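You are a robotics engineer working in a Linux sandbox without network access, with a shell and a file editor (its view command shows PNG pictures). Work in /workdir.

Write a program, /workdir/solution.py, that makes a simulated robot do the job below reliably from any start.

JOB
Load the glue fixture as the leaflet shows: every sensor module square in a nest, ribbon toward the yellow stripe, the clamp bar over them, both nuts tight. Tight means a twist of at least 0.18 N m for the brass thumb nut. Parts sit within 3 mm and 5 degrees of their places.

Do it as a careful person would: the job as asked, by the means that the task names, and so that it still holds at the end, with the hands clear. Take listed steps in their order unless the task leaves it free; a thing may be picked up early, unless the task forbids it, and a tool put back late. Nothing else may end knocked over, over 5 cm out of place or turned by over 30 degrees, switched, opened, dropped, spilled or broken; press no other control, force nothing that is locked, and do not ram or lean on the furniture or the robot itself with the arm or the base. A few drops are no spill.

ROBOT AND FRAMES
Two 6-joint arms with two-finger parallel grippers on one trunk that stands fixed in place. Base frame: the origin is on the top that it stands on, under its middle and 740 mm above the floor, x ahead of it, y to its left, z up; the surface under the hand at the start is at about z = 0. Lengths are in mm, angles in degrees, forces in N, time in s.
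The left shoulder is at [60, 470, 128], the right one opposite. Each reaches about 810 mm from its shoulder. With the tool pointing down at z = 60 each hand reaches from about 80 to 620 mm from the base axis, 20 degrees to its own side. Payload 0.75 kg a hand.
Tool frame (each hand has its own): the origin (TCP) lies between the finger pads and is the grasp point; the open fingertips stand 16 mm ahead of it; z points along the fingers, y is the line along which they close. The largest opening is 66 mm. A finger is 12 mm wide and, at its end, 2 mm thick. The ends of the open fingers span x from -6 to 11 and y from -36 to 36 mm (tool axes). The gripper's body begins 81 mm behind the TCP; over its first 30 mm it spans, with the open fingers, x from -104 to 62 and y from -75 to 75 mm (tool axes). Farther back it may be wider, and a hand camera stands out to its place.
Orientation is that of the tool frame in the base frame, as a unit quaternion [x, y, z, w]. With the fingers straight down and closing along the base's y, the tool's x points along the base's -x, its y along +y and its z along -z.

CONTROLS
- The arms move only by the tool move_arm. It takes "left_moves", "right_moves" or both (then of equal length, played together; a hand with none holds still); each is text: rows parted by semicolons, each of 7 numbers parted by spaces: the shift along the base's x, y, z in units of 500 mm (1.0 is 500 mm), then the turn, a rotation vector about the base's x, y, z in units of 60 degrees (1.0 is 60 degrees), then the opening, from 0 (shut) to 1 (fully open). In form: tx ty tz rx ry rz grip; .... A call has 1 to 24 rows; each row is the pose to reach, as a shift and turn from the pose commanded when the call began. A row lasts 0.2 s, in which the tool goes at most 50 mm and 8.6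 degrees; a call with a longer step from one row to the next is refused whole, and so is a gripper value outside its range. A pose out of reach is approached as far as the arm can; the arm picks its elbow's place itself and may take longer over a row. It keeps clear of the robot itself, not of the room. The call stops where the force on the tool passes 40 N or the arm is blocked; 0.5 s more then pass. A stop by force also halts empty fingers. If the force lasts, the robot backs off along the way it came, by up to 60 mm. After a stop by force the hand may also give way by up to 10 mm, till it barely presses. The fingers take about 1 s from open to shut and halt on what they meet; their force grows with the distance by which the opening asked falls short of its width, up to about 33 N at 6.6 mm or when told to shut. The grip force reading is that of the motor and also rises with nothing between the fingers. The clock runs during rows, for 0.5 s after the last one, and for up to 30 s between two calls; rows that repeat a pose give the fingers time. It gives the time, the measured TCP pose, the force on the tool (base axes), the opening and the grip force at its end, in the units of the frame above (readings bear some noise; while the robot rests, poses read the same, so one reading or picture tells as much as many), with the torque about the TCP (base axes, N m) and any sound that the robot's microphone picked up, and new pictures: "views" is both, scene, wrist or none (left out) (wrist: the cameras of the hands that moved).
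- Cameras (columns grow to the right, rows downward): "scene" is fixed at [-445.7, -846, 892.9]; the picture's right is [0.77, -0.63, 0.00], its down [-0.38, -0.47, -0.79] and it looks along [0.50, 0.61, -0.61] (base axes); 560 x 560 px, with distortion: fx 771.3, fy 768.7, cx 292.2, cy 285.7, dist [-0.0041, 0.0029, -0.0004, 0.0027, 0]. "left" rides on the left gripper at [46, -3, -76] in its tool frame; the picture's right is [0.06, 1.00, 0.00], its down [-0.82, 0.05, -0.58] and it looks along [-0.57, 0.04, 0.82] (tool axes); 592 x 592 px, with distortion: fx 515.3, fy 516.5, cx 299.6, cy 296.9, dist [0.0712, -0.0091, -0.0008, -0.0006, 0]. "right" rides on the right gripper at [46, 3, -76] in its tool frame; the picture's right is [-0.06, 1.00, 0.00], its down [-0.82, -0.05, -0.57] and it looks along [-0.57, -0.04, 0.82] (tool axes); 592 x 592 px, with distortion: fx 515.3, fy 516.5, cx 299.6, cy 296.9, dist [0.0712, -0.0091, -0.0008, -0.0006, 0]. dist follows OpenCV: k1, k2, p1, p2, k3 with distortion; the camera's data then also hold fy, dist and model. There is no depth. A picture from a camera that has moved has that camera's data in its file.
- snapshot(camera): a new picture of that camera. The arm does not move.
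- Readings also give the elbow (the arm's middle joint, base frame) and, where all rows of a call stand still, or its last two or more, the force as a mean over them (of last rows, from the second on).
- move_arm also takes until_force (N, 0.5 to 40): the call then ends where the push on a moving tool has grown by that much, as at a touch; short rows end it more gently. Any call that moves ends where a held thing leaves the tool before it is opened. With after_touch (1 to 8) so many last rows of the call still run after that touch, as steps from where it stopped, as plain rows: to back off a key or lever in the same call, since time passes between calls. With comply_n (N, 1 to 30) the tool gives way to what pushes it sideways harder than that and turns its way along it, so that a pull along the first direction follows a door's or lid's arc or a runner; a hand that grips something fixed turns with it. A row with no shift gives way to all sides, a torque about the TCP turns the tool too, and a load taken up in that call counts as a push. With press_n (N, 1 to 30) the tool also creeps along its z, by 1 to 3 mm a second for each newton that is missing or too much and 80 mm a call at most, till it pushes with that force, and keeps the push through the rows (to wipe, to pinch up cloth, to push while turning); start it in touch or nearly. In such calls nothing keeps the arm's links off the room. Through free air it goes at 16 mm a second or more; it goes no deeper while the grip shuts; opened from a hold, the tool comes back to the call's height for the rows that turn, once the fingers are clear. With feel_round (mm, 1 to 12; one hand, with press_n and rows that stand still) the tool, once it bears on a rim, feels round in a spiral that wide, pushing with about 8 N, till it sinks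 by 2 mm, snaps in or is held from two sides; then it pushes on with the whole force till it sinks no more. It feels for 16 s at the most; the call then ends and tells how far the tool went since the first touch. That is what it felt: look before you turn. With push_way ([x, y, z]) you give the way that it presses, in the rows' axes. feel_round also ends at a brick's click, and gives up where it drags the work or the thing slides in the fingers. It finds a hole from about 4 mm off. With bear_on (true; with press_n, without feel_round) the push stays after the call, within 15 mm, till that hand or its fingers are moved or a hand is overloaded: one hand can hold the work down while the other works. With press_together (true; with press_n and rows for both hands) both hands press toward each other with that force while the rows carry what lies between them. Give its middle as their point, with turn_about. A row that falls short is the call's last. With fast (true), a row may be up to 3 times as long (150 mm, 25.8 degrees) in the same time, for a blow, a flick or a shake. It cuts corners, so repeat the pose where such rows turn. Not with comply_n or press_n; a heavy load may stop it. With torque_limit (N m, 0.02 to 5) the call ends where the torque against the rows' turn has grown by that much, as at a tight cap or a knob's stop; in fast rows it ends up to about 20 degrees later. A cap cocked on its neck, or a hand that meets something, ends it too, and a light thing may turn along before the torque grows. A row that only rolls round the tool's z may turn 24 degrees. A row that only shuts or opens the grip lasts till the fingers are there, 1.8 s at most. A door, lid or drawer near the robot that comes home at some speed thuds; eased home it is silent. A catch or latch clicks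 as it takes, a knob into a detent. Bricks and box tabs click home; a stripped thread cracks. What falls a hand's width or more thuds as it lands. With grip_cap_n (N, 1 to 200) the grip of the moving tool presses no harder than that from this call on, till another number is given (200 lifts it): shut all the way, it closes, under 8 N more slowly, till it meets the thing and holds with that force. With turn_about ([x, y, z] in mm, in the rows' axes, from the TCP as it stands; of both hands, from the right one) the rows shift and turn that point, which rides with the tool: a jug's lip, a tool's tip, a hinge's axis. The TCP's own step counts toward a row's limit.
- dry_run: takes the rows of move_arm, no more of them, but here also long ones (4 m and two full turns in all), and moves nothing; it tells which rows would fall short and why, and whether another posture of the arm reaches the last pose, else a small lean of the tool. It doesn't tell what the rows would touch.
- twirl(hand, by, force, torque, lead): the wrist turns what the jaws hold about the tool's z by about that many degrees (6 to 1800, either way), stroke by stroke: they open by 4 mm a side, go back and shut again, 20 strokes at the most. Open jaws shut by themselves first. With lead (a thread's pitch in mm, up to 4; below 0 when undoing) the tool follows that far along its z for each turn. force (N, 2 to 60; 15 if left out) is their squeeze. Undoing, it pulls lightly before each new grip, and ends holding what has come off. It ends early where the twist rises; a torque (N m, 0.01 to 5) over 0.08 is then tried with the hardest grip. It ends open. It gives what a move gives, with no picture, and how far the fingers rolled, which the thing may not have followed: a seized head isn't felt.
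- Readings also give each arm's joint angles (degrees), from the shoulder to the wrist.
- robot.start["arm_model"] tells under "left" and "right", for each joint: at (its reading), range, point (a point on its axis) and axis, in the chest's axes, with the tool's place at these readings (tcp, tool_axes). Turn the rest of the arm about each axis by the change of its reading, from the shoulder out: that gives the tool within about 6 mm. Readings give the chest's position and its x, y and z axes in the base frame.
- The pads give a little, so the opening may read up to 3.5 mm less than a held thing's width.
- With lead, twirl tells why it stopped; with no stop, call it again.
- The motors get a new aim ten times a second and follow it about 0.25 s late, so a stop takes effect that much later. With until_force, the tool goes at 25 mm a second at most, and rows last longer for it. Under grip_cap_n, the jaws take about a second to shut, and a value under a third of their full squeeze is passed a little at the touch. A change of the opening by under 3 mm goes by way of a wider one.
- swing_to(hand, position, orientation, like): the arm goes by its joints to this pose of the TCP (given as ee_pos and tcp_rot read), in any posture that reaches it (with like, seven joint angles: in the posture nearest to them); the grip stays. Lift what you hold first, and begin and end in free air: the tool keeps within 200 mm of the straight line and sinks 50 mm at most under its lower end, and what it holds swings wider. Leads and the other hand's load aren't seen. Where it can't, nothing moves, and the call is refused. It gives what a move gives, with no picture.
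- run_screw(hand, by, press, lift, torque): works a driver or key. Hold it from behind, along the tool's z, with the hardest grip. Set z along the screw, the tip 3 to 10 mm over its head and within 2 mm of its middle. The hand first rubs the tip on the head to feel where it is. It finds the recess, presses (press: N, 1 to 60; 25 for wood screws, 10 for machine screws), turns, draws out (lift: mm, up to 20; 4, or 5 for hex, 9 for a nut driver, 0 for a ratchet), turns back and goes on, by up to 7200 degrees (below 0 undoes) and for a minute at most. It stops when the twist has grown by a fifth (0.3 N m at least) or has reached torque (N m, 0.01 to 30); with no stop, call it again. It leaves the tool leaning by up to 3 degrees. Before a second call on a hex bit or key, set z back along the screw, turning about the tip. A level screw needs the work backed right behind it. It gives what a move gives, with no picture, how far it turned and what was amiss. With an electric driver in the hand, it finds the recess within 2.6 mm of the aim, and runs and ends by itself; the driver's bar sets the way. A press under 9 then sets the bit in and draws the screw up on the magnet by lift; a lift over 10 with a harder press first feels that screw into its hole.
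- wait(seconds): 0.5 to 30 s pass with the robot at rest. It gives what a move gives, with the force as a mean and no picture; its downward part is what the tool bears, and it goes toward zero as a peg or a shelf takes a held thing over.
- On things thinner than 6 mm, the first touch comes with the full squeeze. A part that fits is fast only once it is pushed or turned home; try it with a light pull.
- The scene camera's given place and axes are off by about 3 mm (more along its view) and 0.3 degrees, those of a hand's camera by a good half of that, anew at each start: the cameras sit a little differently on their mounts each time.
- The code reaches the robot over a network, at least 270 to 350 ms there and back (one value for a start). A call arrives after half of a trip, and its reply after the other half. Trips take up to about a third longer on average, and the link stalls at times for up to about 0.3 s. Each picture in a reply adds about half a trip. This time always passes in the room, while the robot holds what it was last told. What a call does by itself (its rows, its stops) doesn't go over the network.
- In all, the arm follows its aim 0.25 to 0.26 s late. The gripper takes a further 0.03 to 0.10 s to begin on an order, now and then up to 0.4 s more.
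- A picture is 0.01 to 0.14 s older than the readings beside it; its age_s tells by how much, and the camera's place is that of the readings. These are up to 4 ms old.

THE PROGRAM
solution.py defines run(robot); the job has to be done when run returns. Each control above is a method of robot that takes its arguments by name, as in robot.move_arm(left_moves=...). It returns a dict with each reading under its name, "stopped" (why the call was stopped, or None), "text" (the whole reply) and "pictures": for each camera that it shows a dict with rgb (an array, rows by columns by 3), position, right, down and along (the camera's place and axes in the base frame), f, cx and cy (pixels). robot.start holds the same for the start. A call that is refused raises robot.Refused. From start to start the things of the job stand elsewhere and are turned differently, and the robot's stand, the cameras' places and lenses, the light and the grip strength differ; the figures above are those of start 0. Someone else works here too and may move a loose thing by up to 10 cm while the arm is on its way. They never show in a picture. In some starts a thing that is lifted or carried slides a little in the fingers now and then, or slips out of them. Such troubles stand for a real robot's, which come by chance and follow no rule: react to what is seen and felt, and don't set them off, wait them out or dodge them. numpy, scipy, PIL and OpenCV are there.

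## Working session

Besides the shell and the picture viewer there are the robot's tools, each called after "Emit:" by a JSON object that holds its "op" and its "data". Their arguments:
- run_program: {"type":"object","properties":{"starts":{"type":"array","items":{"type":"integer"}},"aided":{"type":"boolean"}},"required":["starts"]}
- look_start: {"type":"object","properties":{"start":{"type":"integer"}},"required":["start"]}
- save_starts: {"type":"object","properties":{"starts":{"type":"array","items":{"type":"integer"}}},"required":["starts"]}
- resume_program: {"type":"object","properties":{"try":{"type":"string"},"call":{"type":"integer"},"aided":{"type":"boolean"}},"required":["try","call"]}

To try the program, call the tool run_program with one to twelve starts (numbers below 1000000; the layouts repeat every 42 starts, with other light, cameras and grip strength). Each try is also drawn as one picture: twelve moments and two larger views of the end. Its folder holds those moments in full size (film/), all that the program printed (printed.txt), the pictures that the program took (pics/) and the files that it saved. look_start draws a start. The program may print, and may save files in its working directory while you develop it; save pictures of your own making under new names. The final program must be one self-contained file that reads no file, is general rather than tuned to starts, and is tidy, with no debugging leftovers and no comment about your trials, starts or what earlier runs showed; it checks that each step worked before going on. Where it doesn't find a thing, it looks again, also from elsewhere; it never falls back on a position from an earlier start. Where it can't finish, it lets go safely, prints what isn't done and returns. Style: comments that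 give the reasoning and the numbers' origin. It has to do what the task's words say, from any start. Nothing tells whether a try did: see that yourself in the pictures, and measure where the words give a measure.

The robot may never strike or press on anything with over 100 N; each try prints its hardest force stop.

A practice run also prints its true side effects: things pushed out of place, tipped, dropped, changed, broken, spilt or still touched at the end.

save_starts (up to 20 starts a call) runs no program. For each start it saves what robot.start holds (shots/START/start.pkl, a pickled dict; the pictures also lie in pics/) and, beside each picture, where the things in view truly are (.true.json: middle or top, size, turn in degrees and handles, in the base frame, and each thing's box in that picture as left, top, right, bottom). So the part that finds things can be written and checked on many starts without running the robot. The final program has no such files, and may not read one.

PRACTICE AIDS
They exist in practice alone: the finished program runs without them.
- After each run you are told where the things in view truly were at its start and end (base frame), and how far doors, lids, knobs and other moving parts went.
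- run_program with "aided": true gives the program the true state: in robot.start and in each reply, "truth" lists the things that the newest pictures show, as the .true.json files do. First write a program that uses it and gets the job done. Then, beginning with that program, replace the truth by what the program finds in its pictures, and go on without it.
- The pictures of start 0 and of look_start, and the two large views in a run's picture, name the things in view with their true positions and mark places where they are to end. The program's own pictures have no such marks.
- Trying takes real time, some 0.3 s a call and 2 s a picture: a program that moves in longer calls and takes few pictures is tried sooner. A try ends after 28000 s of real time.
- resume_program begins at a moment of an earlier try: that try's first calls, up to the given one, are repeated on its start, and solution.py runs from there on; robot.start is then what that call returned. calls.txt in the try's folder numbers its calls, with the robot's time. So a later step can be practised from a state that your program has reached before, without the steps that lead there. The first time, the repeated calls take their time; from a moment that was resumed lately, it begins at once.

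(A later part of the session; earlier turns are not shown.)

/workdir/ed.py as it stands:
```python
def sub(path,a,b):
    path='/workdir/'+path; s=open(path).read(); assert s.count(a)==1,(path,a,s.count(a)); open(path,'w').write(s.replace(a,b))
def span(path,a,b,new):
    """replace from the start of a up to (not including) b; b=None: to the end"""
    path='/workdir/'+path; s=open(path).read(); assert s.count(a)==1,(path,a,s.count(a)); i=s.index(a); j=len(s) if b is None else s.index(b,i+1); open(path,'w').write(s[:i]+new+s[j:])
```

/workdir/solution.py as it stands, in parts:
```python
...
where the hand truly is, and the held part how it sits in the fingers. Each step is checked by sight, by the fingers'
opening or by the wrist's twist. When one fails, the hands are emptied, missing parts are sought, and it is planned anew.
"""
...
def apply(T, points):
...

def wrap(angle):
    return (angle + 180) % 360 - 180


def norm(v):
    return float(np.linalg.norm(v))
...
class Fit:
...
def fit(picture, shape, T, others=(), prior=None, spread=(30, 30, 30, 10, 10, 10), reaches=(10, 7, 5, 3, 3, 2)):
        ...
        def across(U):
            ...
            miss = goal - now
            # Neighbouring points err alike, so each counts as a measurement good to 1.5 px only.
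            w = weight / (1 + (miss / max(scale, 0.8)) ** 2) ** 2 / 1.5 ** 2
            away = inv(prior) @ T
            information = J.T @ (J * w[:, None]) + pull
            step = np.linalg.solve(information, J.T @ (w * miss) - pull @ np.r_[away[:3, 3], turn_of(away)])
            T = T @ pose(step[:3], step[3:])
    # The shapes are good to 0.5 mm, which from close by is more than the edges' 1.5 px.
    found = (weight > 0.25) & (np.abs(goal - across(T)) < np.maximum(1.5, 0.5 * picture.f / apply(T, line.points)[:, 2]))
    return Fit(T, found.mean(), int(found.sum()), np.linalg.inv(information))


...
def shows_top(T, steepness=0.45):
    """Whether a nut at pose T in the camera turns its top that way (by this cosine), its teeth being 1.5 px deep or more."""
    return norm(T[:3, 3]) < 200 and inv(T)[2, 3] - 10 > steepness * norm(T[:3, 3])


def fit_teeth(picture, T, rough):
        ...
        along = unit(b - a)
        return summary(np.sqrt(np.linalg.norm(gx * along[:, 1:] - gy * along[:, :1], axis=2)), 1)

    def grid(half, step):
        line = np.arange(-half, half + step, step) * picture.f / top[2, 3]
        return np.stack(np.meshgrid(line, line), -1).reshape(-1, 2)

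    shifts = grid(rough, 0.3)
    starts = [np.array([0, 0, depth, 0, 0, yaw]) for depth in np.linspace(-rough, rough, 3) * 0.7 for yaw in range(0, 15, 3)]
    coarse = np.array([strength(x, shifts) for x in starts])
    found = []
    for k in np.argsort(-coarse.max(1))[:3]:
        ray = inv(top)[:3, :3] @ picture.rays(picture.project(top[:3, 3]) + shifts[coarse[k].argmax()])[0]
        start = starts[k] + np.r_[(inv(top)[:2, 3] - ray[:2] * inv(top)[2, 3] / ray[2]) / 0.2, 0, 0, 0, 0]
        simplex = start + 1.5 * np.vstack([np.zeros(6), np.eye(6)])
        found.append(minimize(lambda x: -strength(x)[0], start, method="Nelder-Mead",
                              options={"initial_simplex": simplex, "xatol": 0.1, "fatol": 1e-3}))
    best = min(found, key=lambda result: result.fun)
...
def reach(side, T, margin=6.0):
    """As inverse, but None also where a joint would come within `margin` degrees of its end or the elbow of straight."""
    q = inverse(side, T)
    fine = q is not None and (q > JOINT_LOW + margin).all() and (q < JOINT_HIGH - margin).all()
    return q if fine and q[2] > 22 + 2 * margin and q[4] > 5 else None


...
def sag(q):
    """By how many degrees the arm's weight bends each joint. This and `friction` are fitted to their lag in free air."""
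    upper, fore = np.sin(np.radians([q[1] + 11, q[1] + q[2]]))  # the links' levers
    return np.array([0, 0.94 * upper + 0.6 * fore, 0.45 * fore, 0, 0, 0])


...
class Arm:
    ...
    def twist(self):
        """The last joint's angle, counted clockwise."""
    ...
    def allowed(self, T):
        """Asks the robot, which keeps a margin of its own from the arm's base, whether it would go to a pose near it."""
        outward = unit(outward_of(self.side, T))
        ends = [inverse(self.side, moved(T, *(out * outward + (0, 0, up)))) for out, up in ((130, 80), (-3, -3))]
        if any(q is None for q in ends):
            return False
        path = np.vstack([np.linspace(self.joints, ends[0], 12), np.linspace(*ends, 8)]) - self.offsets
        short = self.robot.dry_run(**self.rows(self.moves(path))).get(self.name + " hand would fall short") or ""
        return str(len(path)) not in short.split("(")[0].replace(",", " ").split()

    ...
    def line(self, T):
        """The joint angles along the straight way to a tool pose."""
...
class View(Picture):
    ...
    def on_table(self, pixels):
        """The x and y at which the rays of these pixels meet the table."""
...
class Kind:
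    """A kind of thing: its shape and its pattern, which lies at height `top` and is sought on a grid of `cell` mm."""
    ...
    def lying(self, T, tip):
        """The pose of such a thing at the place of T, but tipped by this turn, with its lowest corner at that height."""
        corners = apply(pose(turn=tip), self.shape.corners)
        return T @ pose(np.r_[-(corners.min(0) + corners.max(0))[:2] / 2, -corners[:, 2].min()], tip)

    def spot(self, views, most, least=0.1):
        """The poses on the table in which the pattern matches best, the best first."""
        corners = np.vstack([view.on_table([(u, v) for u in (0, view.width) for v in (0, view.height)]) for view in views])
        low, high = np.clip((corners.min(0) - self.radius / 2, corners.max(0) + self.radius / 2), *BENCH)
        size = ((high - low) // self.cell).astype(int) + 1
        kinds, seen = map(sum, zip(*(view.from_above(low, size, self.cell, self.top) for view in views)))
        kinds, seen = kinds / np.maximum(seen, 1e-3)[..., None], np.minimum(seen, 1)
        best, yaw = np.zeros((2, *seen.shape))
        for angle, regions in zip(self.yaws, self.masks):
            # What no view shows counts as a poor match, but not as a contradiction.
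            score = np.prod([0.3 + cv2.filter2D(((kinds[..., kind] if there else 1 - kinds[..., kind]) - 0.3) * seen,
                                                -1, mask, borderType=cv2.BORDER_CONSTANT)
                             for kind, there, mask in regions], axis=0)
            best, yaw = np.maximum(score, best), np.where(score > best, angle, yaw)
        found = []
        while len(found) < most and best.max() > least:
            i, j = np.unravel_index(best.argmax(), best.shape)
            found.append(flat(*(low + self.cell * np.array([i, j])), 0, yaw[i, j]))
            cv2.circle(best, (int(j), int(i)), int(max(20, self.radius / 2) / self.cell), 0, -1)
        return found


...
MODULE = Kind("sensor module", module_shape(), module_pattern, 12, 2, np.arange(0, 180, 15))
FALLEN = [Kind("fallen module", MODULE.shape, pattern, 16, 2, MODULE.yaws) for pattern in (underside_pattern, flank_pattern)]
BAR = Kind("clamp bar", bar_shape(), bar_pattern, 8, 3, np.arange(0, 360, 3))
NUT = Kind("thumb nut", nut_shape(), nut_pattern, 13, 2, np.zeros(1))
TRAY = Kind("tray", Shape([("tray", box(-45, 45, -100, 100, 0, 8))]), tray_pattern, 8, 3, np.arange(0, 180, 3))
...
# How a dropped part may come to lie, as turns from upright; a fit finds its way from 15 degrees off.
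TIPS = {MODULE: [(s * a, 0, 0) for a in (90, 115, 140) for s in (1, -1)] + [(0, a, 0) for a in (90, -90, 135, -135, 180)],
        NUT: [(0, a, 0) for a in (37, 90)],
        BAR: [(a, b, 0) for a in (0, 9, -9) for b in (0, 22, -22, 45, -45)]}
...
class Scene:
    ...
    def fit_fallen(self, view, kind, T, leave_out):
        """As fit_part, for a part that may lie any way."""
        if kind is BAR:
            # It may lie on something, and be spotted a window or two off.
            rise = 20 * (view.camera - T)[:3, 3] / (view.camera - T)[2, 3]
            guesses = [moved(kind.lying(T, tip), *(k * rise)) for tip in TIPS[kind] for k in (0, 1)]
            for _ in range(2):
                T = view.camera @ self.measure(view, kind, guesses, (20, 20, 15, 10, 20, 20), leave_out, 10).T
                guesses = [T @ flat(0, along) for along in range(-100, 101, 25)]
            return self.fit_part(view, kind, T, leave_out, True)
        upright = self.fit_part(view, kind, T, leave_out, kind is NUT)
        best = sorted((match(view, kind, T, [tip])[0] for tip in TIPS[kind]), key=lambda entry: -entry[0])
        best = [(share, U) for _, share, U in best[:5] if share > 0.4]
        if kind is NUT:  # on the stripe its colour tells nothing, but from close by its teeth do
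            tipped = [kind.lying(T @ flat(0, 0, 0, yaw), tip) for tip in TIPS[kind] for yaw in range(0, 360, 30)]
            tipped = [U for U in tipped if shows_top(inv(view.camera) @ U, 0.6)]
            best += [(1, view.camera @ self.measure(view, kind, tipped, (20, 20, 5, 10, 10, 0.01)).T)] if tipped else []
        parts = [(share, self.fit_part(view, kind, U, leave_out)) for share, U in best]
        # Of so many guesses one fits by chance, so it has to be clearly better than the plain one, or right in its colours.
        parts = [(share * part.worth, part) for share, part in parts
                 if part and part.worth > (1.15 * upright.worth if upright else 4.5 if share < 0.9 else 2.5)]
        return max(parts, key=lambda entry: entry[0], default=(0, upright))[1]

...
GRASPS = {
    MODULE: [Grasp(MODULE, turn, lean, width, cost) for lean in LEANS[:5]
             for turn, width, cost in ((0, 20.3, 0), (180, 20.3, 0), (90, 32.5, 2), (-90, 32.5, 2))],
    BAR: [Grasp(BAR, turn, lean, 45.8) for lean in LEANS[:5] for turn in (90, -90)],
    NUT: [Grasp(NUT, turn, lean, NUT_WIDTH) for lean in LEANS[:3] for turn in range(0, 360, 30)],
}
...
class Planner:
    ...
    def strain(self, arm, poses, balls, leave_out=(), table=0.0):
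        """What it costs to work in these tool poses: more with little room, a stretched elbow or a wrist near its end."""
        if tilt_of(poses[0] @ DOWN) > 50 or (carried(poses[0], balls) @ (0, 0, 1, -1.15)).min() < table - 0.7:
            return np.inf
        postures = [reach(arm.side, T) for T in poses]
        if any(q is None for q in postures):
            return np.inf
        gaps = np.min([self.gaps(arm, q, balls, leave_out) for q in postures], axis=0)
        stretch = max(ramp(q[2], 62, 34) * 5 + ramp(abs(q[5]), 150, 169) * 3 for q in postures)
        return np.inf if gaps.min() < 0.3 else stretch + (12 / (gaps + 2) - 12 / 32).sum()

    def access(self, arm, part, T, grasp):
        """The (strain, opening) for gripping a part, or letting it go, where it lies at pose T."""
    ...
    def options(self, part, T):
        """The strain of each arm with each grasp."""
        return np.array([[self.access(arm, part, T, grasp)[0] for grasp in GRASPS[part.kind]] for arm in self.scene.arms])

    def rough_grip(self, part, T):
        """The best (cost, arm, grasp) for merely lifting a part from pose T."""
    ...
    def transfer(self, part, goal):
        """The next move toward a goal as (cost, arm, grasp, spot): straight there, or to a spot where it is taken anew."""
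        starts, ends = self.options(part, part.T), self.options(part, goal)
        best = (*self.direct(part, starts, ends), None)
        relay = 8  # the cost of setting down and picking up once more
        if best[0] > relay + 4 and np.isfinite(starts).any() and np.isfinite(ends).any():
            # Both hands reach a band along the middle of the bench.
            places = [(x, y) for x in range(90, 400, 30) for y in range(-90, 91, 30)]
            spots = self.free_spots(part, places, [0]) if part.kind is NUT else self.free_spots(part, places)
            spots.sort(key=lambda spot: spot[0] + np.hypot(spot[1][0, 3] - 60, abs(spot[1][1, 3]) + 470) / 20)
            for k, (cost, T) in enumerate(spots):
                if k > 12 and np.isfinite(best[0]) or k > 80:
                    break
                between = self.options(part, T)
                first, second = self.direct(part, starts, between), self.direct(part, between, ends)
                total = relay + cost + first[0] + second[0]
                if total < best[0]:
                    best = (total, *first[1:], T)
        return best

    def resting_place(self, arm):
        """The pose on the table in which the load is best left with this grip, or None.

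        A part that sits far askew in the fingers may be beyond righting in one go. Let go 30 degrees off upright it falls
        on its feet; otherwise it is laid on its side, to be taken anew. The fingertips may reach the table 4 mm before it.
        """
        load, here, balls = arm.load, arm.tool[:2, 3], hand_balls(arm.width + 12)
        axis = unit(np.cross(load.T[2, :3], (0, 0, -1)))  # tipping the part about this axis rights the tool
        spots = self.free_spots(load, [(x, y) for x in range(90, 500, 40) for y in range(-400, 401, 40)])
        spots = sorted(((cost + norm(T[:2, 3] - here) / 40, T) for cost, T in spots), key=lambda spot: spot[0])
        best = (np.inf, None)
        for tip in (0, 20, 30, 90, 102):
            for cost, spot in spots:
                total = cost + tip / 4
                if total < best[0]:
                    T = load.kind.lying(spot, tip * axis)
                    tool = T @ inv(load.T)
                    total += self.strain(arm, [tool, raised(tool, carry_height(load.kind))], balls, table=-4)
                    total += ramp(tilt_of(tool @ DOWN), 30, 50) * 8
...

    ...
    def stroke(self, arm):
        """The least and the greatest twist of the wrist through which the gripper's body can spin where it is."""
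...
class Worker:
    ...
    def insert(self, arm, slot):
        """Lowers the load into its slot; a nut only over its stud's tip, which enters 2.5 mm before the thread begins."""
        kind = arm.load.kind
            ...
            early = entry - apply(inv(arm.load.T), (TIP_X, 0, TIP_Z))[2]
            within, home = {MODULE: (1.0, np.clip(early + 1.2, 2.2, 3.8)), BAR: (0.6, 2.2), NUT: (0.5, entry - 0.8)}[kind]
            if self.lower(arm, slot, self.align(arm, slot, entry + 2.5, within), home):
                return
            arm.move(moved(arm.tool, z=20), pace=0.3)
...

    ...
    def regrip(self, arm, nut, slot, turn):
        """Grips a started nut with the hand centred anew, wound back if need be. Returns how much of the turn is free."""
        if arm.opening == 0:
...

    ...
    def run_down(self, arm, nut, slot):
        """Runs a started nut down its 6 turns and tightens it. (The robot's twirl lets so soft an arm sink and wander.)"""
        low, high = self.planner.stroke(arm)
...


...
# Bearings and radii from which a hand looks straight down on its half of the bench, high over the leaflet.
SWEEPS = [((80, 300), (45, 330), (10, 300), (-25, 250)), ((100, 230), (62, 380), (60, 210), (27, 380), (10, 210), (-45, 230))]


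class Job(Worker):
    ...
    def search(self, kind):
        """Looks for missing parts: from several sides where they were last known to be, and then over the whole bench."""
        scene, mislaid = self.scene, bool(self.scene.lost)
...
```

```bash
cd /workdir && cat > e9.py <<'E'
from ed import *
G,F,K,A,V,S,P,H,J=['src/'+n+'.py' for n in '10_geometry 30_fitting 35_kinematics 40_arm 45_views 50_scene 60_planning 70_handling 80_job'.split()]
sub(G,"opening or by the wrist's twist. When one fails, the hands are emptied, missing parts are sought, and it is planned anew.","opening or the wrist's twist. When one fails, the hands are emptied, missing parts are sought, and it is planned anew.")
sub(G,'''def wrap(angle):
    return (angle + 180) % 360 - 180


''','')
sub(F,'''    found = (weight > 0.25) & (np.abs(goal - across(T)) < np.maximum(1.5, 0.5 * picture.f / apply(T, line.points)[:, 2]))
''','''    allowed = np.maximum(1.5, 0.5 * picture.f / apply(T, line.points)[:, 2])
    found = (weight > 0.25) & (np.abs(goal - across(T)) < allowed)
''')
sub(F,'''"""Whether a nut at pose T in the camera turns its top that way (by this cosine), its teeth being 1.5 px deep or more."""''','''"""Whether a nut at pose T in the camera turns its top that way (by this cosine), its teeth 1.5 px deep or more."""''')
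sub(F,'''    starts = [np.array([0, 0, depth, 0, 0, yaw]) for depth in np.linspace(-rough, rough, 3) * 0.7 for yaw in range(0, 15, 3)]
''','''    starts = [np.array([0, 0, depth * rough, 0, 0, yaw]) for depth in (-0.7, 0, 0.7) for yaw in range(0, 15, 3)]
''')
sub(K,'''"""As inverse, but None also where a joint would come within `margin` degrees of its end or the elbow of straight."""''','''"""As inverse, but None also where a joint comes within `margin` degrees of its end or the elbow of straight."""''')
sub(A,'''"""By how many degrees the arm's weight bends each joint. This and `friction` are fitted to their lag in free air."""''','''"""By how many degrees the arm's weight bends each joint. This and `friction` are fitted to the lag in free air."""''')
sub(A,'''"""Asks the robot, which keeps a margin of its own from the arm's base, whether it would go to a pose near it."""''','''"""Asks the robot, which keeps its own margin from the arm's base, whether it would go to a pose near it."""''')
sub(V,'''"""The pose of such a thing at the place of T, but tipped by this turn, with its lowest corner at that height."""''','''"""The pose of such a thing at the place of T, but tipped by this turn, its lowest corner at that height."""''')
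sub(V,'''        corners = np.vstack([view.on_table([(u, v) for u in (0, view.width) for v in (0, view.height)]) for view in views])
''','''        corners = np.vstack([view.on_table([(u, v) for u in (0, view.width) for v in (0, view.height)])
                             for view in views])
''')
sub(V,'''FALLEN = [Kind("fallen module", MODULE.shape, pattern, 16, 2, MODULE.yaws) for pattern in (underside_pattern, flank_pattern)]
''','''FALLEN = [Kind("fallen module", MODULE.shape, pattern, 16, 2, MODULE.yaws)
          for pattern in (underside_pattern, flank_pattern)]
''')
sub(S,'''TIPS = {MODULE: [(s * a, 0, 0) for a in (90, 115, 140) for s in (1, -1)] + [(0, a, 0) for a in (90, -90, 135, -135, 180)],
''','''TIPS = {MODULE: [*((s * a, 0, 0) for a in (90, 115, 140) for s in (1, -1)),
                 *((0, a, 0) for a in (90, -90, 135, -135, 180))],
''')
sub(S,"# Of so many guesses one fits by chance, so it has to be clearly better than the plain one, or right in its colours.","# Of so many guesses one fits by chance, so it has to clearly beat the plain one, or be right in its colours.")
sub(P,'''"""What it costs to work in these tool poses: more with little room, a stretched elbow or a wrist near its end."""''','''"""The cost of working in these tool poses: more with little room, a stretched elbow or a wrist near its end."""''')
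sub(P,'''        return np.array([[self.access(arm, part, T, grasp)[0] for grasp in GRASPS[part.kind]] for arm in self.scene.arms])
''','''        return np.array([[self.access(arm, part, T, grasp)[0] for grasp in GRASPS[part.kind]]
                         for arm in self.scene.arms])
''')
sub(P,'''"""The next move toward a goal as (cost, arm, grasp, spot): straight there, or to a spot where it is taken anew."""''','''"""The next move toward a goal as (cost, arm, grasp, spot): straight there, or to a spot to be taken anew."""''')
sub(P,'''        A part that sits far askew in the fingers may be beyond righting in one go. Let go 30 degrees off upright it falls
        on its feet; otherwise it is laid on its side, to be taken anew. The fingertips may reach the table 4 mm before it.
''','''        A part that sits far askew in the fingers may be beyond righting in one go. Let go 30 degrees off upright it
        falls on its feet; otherwise it is laid on its side, to be taken anew. The fingertips may reach the table 4 mm
        before it.
''')
sub(H,'''"""Lowers the load into its slot; a nut only over its stud's tip, which enters 2.5 mm before the thread begins."""''','''"""Lowers the load into its slot; a nut only over its stud's tip, which enters 2.5 mm before the thread."""''')
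sub(H,'''            within, home = {MODULE: (1.0, np.clip(early + 1.2, 2.2, 3.8)), BAR: (0.6, 2.2), NUT: (0.5, entry - 0.8)}[kind]
''','''            within, home = {MODULE: (1.0, np.clip(early + 1.2, 2.2, 3.8)), BAR: (0.6, 2.2),
                            NUT: (0.5, entry - 0.8)}[kind]
''')
sub(H,'''"""Grips a started nut with the hand centred anew, wound back if need be. Returns how much of the turn is free."""''','''"""Grips a started nut, the hand centred anew and wound back if need be. Tells how much of the turn is free."""''')
sub(H,'''"""Runs a started nut down its 6 turns and tightens it. (The robot's twirl lets so soft an arm sink and wander.)"""''','''"""Runs a started nut down its 6 turns and tightens it. So soft an arm has to be centred anew at each stroke."""''')
sub(J,'''SWEEPS = [((80, 300), (45, 330), (10, 300), (-25, 250)), ((100, 230), (62, 380), (60, 210), (27, 380), (10, 210), (-45, 230))]
''','''SWEEPS = [((80, 300), (45, 330), (10, 300), (-25, 250)),
          ((100, 230), (62, 380), (60, 210), (27, 380), (10, 210), (-45, 230))]
''')
sub(J,'''"""Looks for missing parts: from several sides where they were last known to be, and then over the whole bench."""''','''"""Looks for missing parts: from several sides where they were last known to be, then over the whole bench."""''')
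E
python e9.py; sed -i '1,8s/^import pickle, time, traceback$/import pickle, time, traceback\ndef wrap(angle): return (angle + 180) % 360 - 180/' devwrap.py; echo 'def wrap(angle): return (angle + 180) % 360 - 180' >> lib.py; cat src/*.py > solution.py; python lint.py; awk 'length>120 {print FILENAME": "FNR": "length": "$0}' src/*.py | cut -c1-200; python -c "import solution"; grep -n "def wrap" devwrap.py; ls src
```

```text
5:def wrap(angle): return (angle + 180) % 360 - 180
33:def wrap_method(cls, name, after=None, before=None):
10_geometry.py
20_shapes.py
25_models.py
30_fitting.py
35_kinematics.py
40_arm.py
45_views.py
50_scene.py
60_planning.py
70_handling.py
80_job.py
90_run.py
```

```bash
cd /workdir && ls && cat src/*.py | diff - solution.py && echo same && cp -r src src_042 && wc -l solution.py
```

```text
a.txt
b.txt
cal009.pkl
dev.py
devwrap.py
dropper.py
dryB.pkl
e1.py
e2.py
e3.py
e4.py
e5.py
e6.py
e7.py
e8.py
e9.py
ed.py
ev.sh
exp_dyn.py
exp_fric.py
exp_survey.py
gb.pkl
inject.py
kin_dev.py
lagdata.pkl
leaner.py
lib.py
lint.py
m.png
m2.png
m3.png
mk.sh
mkres.py
models_dev.py
montage.py
nutfits.pkl
p.sh
pics
plan.py
probe.py
probe2.py
probe_head.py
res.py
resume_state.py
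runs
shots
show.sh
skipmod.py
solution.py
src
src_016
src_021
src_022
src_034
src_037
src_039
src_041
start0
stats.py
t1.py
t10.py
t11.py
t12.py
t13.py
t14.py
t15.py
t16.py
t17.py
t18.py
t2.py
t20.py
t21.py
t22.py
t23.py
t24.py
t25.py
t26.py
t27.py
t28.py
t29.py
t3.py
t30.py
t31.py
t32.py
t33.py
t34.py
t35.py
t36.py
t37.py
t38.py
t39.py
t4.py
t40.py
t41.py
t42.py
t43.py
t44.py
t45.py
t46.py
t47.py
t48.py
t49.py
t5.py
t50.py
t51.py
t52.py
t53.py
t54.py
t55.py
t56.py
t6.py
t7.py
t8.py
t9.py
tmp.png
same
1992 solution.py
```

Emit:
{"op": "run_program", "data": {"starts": [210,211,212,213,214,215,216,217,218,219]}}

```text
start 210: the program ran to its end; ended at 1465 s after 701 calls; force stops 0; side effects: none; picture: runs/044_start210/film.png
truly, at the start (base frame, mm): sensor module middle [411.0, 350.0, 14.0], turned 154.0 degrees; sensor module middle [387.0, 274.0, 14.0], turned 154.0 degrees; sensor module middle [372.0, 141.0, 14.0], turned 147.0 degrees; sensor module middle [262.0, 24.0, 33.0], turned -81.0 degrees; clamp bar middle [139.0, -277.0, 4.0], turned -52.0 degrees; brass thumb nut middle [399.0, -199.0, 8.0], turned -47.0 degrees; brass thumb nut middle [369.0, -101.0, 8.0], turned 11.0 degrees; blue carrier tray middle [260.0, 335.0, 4.0], turned -90.0 degrees; leaflet middle [580.0, 61.0, 133.0], turned -88.0 degrees
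truly, at the end (base frame, mm): sensor module middle [259.0, 126.0, 30.0], turned 0.0 degrees; sensor module middle [259.0, 75.0, 30.0], turned 0.0 degrees; sensor module middle [260.0, 25.0, 30.0], turned 0.0 degrees; sensor module middle [260.0, -26.0, 30.0], turned 0.0 degrees; clamp bar middle [259.0, 49.0, 32.0], turned -90.0 degrees; brass thumb nut middle [260.0, -68.0, 43.0], turned -2.0 degrees; brass thumb nut middle [260.0, 168.0, 43.0], turned -95.0 degrees; blue carrier tray middle [260.0, 335.0, 4.0], turned -90.0 degrees
Trying anew: the thumb nut does not go in
Trying anew: the right hand has met something
Trying anew: the right arm was stopped (stopped in row 4 (right hand): the held thing left the tool; the commanded pose is now the measured one)

start 211: the program ran to its end; ended at 1187 s after 571 calls; force stops 0; side effects: none; picture: runs/044_start211/film.png
truly, at the start (base frame, mm): sensor module middle [408.0, 351.0, 14.0], turned -130.0 degrees; sensor module middle [174.0, 166.0, 14.0], turned -152.0 degrees; sensor module middle [85.0, 283.0, 14.0], turned -159.0 degrees; sensor module middle [260.0, 6.0, 33.0], turned -82.0 degrees; clamp bar middle [322.0, -333.0, 4.0], turned -122.0 degrees; brass thumb nut middle [153.0, -69.0, 8.0], turned 136.0 degrees; brass thumb nut middle [352.0, -17.0, 8.0], turned -31.0 degrees; leaflet middle [532.0, 80.0, 133.0], turned -92.0 degrees; blue carrier tray middle [260.0, 335.0, 4.0], turned -90.0 degrees
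truly, at the end (base frame, mm): sensor module middle [260.0, 125.0, 30.0], turned 0.0 degrees; sensor module middle [260.0, 26.0, 30.0], turned 0.0 degrees; sensor module middle [259.0, 75.0, 30.0], turned 0.0 degrees; sensor module middle [261.0, -24.0, 30.0], turned 0.0 degrees; clamp bar middle [260.0, 51.0, 32.0], turned -90.0 degrees; brass thumb nut middle [260.0, -68.0, 43.0], turned -161.0 degrees; brass thumb nut middle [260.0, 168.0, 43.0], turned 35.0 degrees; blue carrier tray middle [260.0, 335.0, 4.0], turned -90.0 degrees

start 212: the program ran to its end; ended at 1207 s after 561 calls; force stops 0; side effects: none; picture: runs/044_start212/film.png
truly, at the start (base frame, mm): sensor module middle [375.0, 18.0, 14.0], turned -121.0 degrees; sensor module middle [355.0, -114.0, 14.0], turned 90.0 degrees; sensor module middle [262.0, -76.0, 33.0], turned -81.0 degrees; clamp bar middle [353.0, -317.0, 4.0], turned -116.0 degrees; brass thumb nut middle [439.0, -73.0, 8.0], turned -99.0 degrees; brass thumb nut middle [179.0, -239.0, 8.0], turned -40.0 degrees; leaflet middle [570.0, -10.0, 133.0], turned -90.0 degrees; blue carrier tray middle [260.0, 235.0, 4.0], turned -90.0 degrees
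truly, at the end (base frame, mm): sensor module middle [261.0, 24.0, 30.0], turned 0.0 degrees; sensor module middle [259.0, -25.0, 30.0], turned 0.0 degrees; sensor module middle [260.0, -124.0, 30.0], turned 0.0 degrees; sensor module middle [260.0, -75.0, 30.0], turned 0.0 degrees; clamp bar middle [260.0, -49.0, 32.0], turned -90.0 degrees; brass thumb nut middle [260.0, 68.0, 43.0], turned -38.0 degrees; brass thumb nut middle [260.0, -168.0, 43.0], turned -6.0 degrees; blue carrier tray middle [260.0, 235.0, 4.0], turned -90.0 degrees

start 213: the program ran to its end; ended at 1337 s after 652 calls; force stops 0; side effects: none; picture: runs/044_start213/film.png
truly, at the start (base frame, mm): sensor module middle [70.0, 246.0, 14.0], turned -90.0 degrees; sensor module middle [304.0, 150.0, 14.0], turned 56.0 degrees; sensor module middle [326.0, 24.0, 14.0], turned 54.0 degrees; sensor module middle [210.0, 83.0, 32.0], turned -80.0 degrees; clamp bar middle [229.0, -323.0, 4.0], turned 108.0 degrees; brass thumb nut middle [372.0, -163.0, 8.0], turned 0.0 degrees; brass thumb nut middle [118.0, -96.0, 8.0], turned -93.0 degrees; leaflet middle [495.0, 200.0, 133.0], turned -97.0 degrees; blue carrier tray middle [210.0, 385.0, 4.0], turned -90.0 degrees
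truly, at the end (base frame, mm): sensor module middle [210.0, 176.0, 30.0], turned 0.0 degrees; sensor module middle [211.0, 125.0, 30.0], turned 0.0 degrees; sensor module middle [211.0, 25.0, 30.0], turned 0.0 degrees; sensor module middle [210.0, 74.0, 30.0], turned 0.0 degrees; clamp bar middle [209.0, 100.0, 32.0], turned -90.0 degrees; brass thumb nut middle [210.0, -18.0, 43.0], turned 67.0 degrees; brass thumb nut middle [210.0, 218.0, 43.0], turned 89.0 degrees; blue carrier tray middle [210.0, 385.0, 4.0], turned -90.0 degrees; leaflet middle [495.0, 200.0, 133.0], turned -97.0 degrees

start 214: the program ran to its end; ended at 1256 s after 600 calls; force stops 0; side effects: none; picture: runs/044_start214/film.png
truly, at the start (base frame, mm): sensor module middle [378.0, 343.0, 14.0], turned -103.0 degrees; sensor module middle [149.0, 121.0, 14.0], turned 120.0 degrees; sensor module middle [369.0, 217.0, 14.0], turned -47.0 degrees; sensor module middle [262.0, -76.0, 33.0], turned -81.0 degrees; clamp bar middle [237.0, -478.0, 4.0], turned -60.0 degrees; brass thumb nut middle [293.0, -303.0, 8.0], turned -42.0 degrees; brass thumb nut middle [143.0, -255.0, 8.0], turned -77.0 degrees; leaflet middle [527.0, -8.0, 133.0], turned -87.0 degrees; blue carrier tray middle [260.0, 235.0, 4.0], turned -90.0 degrees
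truly, at the end (base frame, mm): sensor module middle [259.0, 26.0, 30.0], turned 0.0 degrees; sensor module middle [259.0, -75.0, 30.0], turned 0.0 degrees; sensor module middle [260.0, -24.0, 30.0], turned 0.0 degrees; sensor module middle [259.0, -126.0, 30.0], turned 0.0 degrees; clamp bar middle [259.0, -51.0, 32.0], turned -90.0 degrees; brass thumb nut middle [260.0, -168.0, 43.0], turned 22.0 degrees; brass thumb nut middle [260.0, 68.0, 43.0], turned 174.0 degrees; blue carrier tray middle [260.0, 235.0, 4.0], turned -90.0 degrees
Trying anew: there is no room to grip the clamp bar that way

start 215: the program ran to its end; ended at 1325 s after 649 calls; force stops 0; side effects: none; picture: runs/044_start215/film.png
truly, at the start (base frame, mm): sensor module middle [337.0, 260.0, 14.0], turned 176.0 degrees; sensor module middle [156.0, -149.0, 14.0], turned 160.0 degrees; sensor module middle [124.0, -22.0, 14.0], turned 104.0 degrees; sensor module middle [262.0, -176.0, 33.0], turned -81.0 degrees; clamp bar middle [385.0, -313.0, 4.0], turned 90.0 degrees; brass thumb nut middle [101.0, -301.0, 8.0], turned 160.0 degrees; brass thumb nut middle [109.0, -207.0, 8.0], turned 72.0 degrees; blue carrier tray middle [260.0, 135.0, 4.0], turned -90.0 degrees; leaflet middle [539.0, -131.0, 133.0], turned -90.0 degrees
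truly, at the end (base frame, mm): sensor module middle [260.0, -75.0, 30.0], turned 1.0 degrees; sensor module middle [261.0, -174.0, 30.0], turned 0.0 degrees; sensor module middle [261.0, -124.0, 30.0], turned 0.0 degrees; sensor module middle [260.0, -225.0, 30.0], turned 0.0 degrees; clamp bar middle [260.0, -150.0, 32.0], turned -90.0 degrees; brass thumb nut middle [260.0, -268.0, 43.0], turned 168.0 degrees; brass thumb nut middle [260.0, -32.0, 43.0], turned -52.0 degrees; leaflet middle [539.0, -131.0, 133.0], turned -90.0 degrees
Trying anew: the sensor module is not where it was

start 216: the program ran to its end; ended at 1379 s after 641 calls; force stops 0; side effects: none; picture: runs/044_start216/film.png
truly, at the start (base frame, mm): sensor module middle [304.0, 292.0, 14.0], turned -99.0 degrees; sensor module middle [313.0, 54.0, 14.0], turned -69.0 degrees; sensor module middle [315.0, 207.0, 14.0], turned 129.0 degrees; sensor module middle [209.0, -19.0, 33.0], turned -78.0 degrees; clamp bar middle [79.0, -304.0, 4.0], turned -161.0 degrees; brass thumb nut middle [179.0, -206.0, 8.0], turned 105.0 degrees; brass thumb nut middle [318.0, -154.0, 8.0], turned -146.0 degrees; leaflet middle [495.0, 21.0, 133.0], turned -78.0 degrees; blue carrier tray middle [210.0, 285.0, 4.0], turned -90.0 degrees
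truly, at the end (base frame, mm): sensor module middle [210.0, 75.0, 30.0], turned 0.0 degrees; sensor module middle [210.0, -25.0, 30.0], turned 0.0 degrees; sensor module middle [210.0, 25.0, 30.0], turned -1.0 degrees; sensor module middle [209.0, -75.0, 30.0], turned 0.0 degrees; clamp bar middle [209.0, -1.0, 32.0], turned -90.0 degrees; brass thumb nut middle [210.0, -118.0, 43.0], turned 112.0 degrees; brass thumb nut middle [210.0, 118.0, 43.0], turned 83.0 degrees; blue carrier tray middle [210.0, 285.0, 4.0], turned -90.0 degrees
Trying anew: there is no room to grip the clamp bar that way
Trying anew: the thumb nut has slipped in the fingers
Trying anew: the right arm was stopped (stopped in row 1 (right hand): the held thing left the tool; the commanded pose is now the measured one)
Trying anew: the thumb nut lies otherwise than it seemed

start 217: the program ran to its end; ended at 1235 s after 563 calls; force stops 0; side effects: none; picture: runs/044_start217/film.png
truly, at the start (base frame, mm): sensor module middle [379.0, 374.0, 14.0], turned 126.0 degrees; sensor module middle [103.0, 150.0, 14.0], turned -99.0 degrees; sensor module middle [343.0, 71.0, 14.0], turned 164.0 degrees; sensor module middle [262.0, 24.0, 33.0], turned -81.0 degrees; clamp bar middle [297.0, -258.0, 4.0], turned 81.0 degrees; brass thumb nut middle [136.0, -114.0, 8.0], turned -10.0 degrees; brass thumb nut middle [355.0, -52.0, 8.0], turned 9.0 degrees; blue carrier tray middle [260.0, 335.0, 4.0], turned -90.0 degrees; leaflet middle [546.0, -61.0, 133.0], turned -97.0 degrees
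truly, at the end (base frame, mm): sensor module middle [260.0, 125.0, 30.0], turned 0.0 degrees; sensor module middle [260.0, 76.0, 30.0], turned 0.0 degrees; sensor module middle [259.0, 26.0, 30.0], turned 0.0 degrees; sensor module middle [260.0, -25.0, 30.0], turned 0.0 degrees; clamp bar middle [260.0, 51.0, 32.0], turned -90.0 degrees; brass thumb nut middle [260.0, -68.0, 43.0], turned 54.0 degrees; brass thumb nut middle [260.0, 168.0, 43.0], turned 108.0 degrees; blue carrier tray middle [260.0, 335.0, 4.0], turned -90.0 degrees
Trying anew: the sensor module is not where it was

start 218: the program ran to its end; ended at 1238 s after 593 calls; force stops 0; side effects: none; picture: runs/044_start218/film.png
truly, at the start (base frame, mm): sensor module middle [279.0, 2.0, 14.0], turned 158.0 degrees; sensor module middle [54.0, 243.0, 14.0], turned 65.0 degrees; sensor module middle [367.0, 269.0, 14.0], turned 89.0 degrees; sensor module middle [211.0, 82.0, 32.0], turned -85.0 degrees; clamp bar middle [278.0, -261.0, 4.0], turned -89.0 degrees; brass thumb nut middle [44.0, 89.0, 8.0], turned 133.0 degrees; brass thumb nut middle [166.0, -254.0, 8.0], turned -39.0 degrees; leaflet middle [496.0, -37.0, 133.0], turned -109.0 degrees; blue carrier tray middle [210.0, 385.0, 4.0], turned -90.0 degrees
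truly, at the end (base frame, mm): sensor module middle [210.0, 25.0, 30.0], turned 0.0 degrees; sensor module middle [209.0, 125.0, 30.0], turned 0.0 degrees; sensor module middle [210.0, 175.0, 30.0], turned 0.0 degrees; sensor module middle [209.0, 76.0, 30.0], turned 0.0 degrees; clamp bar middle [211.0, 101.0, 32.0], turned -90.0 degrees; brass thumb nut middle [210.0, 218.0, 43.0], turned -15.0 degrees; brass thumb nut middle [210.0, -18.0, 43.0], turned 25.0 degrees; blue carrier tray middle [210.0, 385.0, 4.0], turned -90.0 degrees

start 219: the program ran to its end; ended at 1159 s after 566 calls; force stops 0; side effects: none; picture: runs/044_start219/film.png
truly, at the start (base frame, mm): sensor module middle [90.0, 61.0, 14.0], turned 62.0 degrees; sensor module middle [305.0, 5.0, 14.0], turned 71.0 degrees; sensor module middle [292.0, -152.0, 14.0], turned 47.0 degrees; sensor module middle [210.0, -99.0, 33.0], turned -82.0 degrees; clamp bar middle [284.0, -415.0, 4.0], turned -86.0 degrees; brass thumb nut middle [218.0, -393.0, 8.0], turned 174.0 degrees; brass thumb nut middle [87.0, -187.0, 8.0], turned 112.0 degrees; blue carrier tray middle [210.0, 185.0, 4.0], turned -90.0 degrees
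truly, at the end (base frame, mm): sensor module middle [210.0, -25.0, 30.0], turned 0.0 degrees; sensor module middle [210.0, -75.0, 30.0], turned 0.0 degrees; sensor module middle [210.0, -175.0, 30.0], turned 0.0 degrees; sensor module middle [210.0, -125.0, 30.0], turned 0.0 degrees; clamp bar middle [210.0, -99.0, 32.0], turned -90.0 degrees; brass thumb nut middle [210.0, -218.0, 43.0], turned -129.0 degrees; brass thumb nut middle [210.0, 18.0, 43.0], turned -6.0 degrees; blue carrier tray middle [210.0, 185.0, 4.0], turned -90.0 degrees
```

```bash
cd /workdir && for s in 210 211 212 213 214 215 216 217 218 219; do echo "== $s"; ls runs/044_start$s | tr '\n' ' '; echo; cat runs/044_start$s/printed.txt; done; head -20 runs/044_start210/calls.txt
```

```text
== 210
calls.txt film film.png pics printed.txt solution.py 
Trying anew: the thumb nut does not go in
Trying anew: the right hand has met something
Trying anew: the right arm was stopped (stopped in row 4 (right hand): the held thing left the tool; the commanded pose is now the measured one)
== 211
calls.txt film film.png pics printed.txt solution.py 
== 212
calls.txt film film.png pics printed.txt solution.py 
== 213
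calls.txt film film.png pics printed.txt solution.py 
== 214
calls.txt film film.png pics printed.txt solution.py 
Trying anew: there is no room to grip the clamp bar that way
== 215
calls.txt film film.png pics printed.txt solution.py 
Trying anew: the sensor module is not where it was
== 216
calls.txt film film.png pics printed.txt solution.py 
Trying anew: there is no room to grip the clamp bar that way
Trying anew: the thumb nut has slipped in the fingers
Trying anew: the right arm was stopped (stopped in row 1 (right hand): the held thing left the tool; the commanded pose is now the measured one)
Trying anew: the thumb nut lies otherwise than it seemed
== 217
calls.txt film film.png pics printed.txt solution.py 
Trying anew: the sensor module is not where it was
== 218
calls.txt film film.png pics printed.txt solution.py 
== 219
calls.txt film film.png pics printed.txt solution.py 
1 4.5 s move_arm
2 8.9 s move_arm
3 12.4 s move_arm
4 15.7 s move_arm
5 16.7 s move_arm
6 19.5 s move_arm
7 20.6 s move_arm
8 23.3 s move_arm
9 24.3 s move_arm
10 27.0 s move_arm
11 28.1 s move_arm
12 32.4 s move_arm
13 35.8 s move_arm
14 39.1 s move_arm
15 40.1 s move_arm
16 42.8 s move_arm
17 43.8 s move_arm
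18 46.5 s move_arm
19 47.5 s move_arm
20 50.3 s move_arm
```

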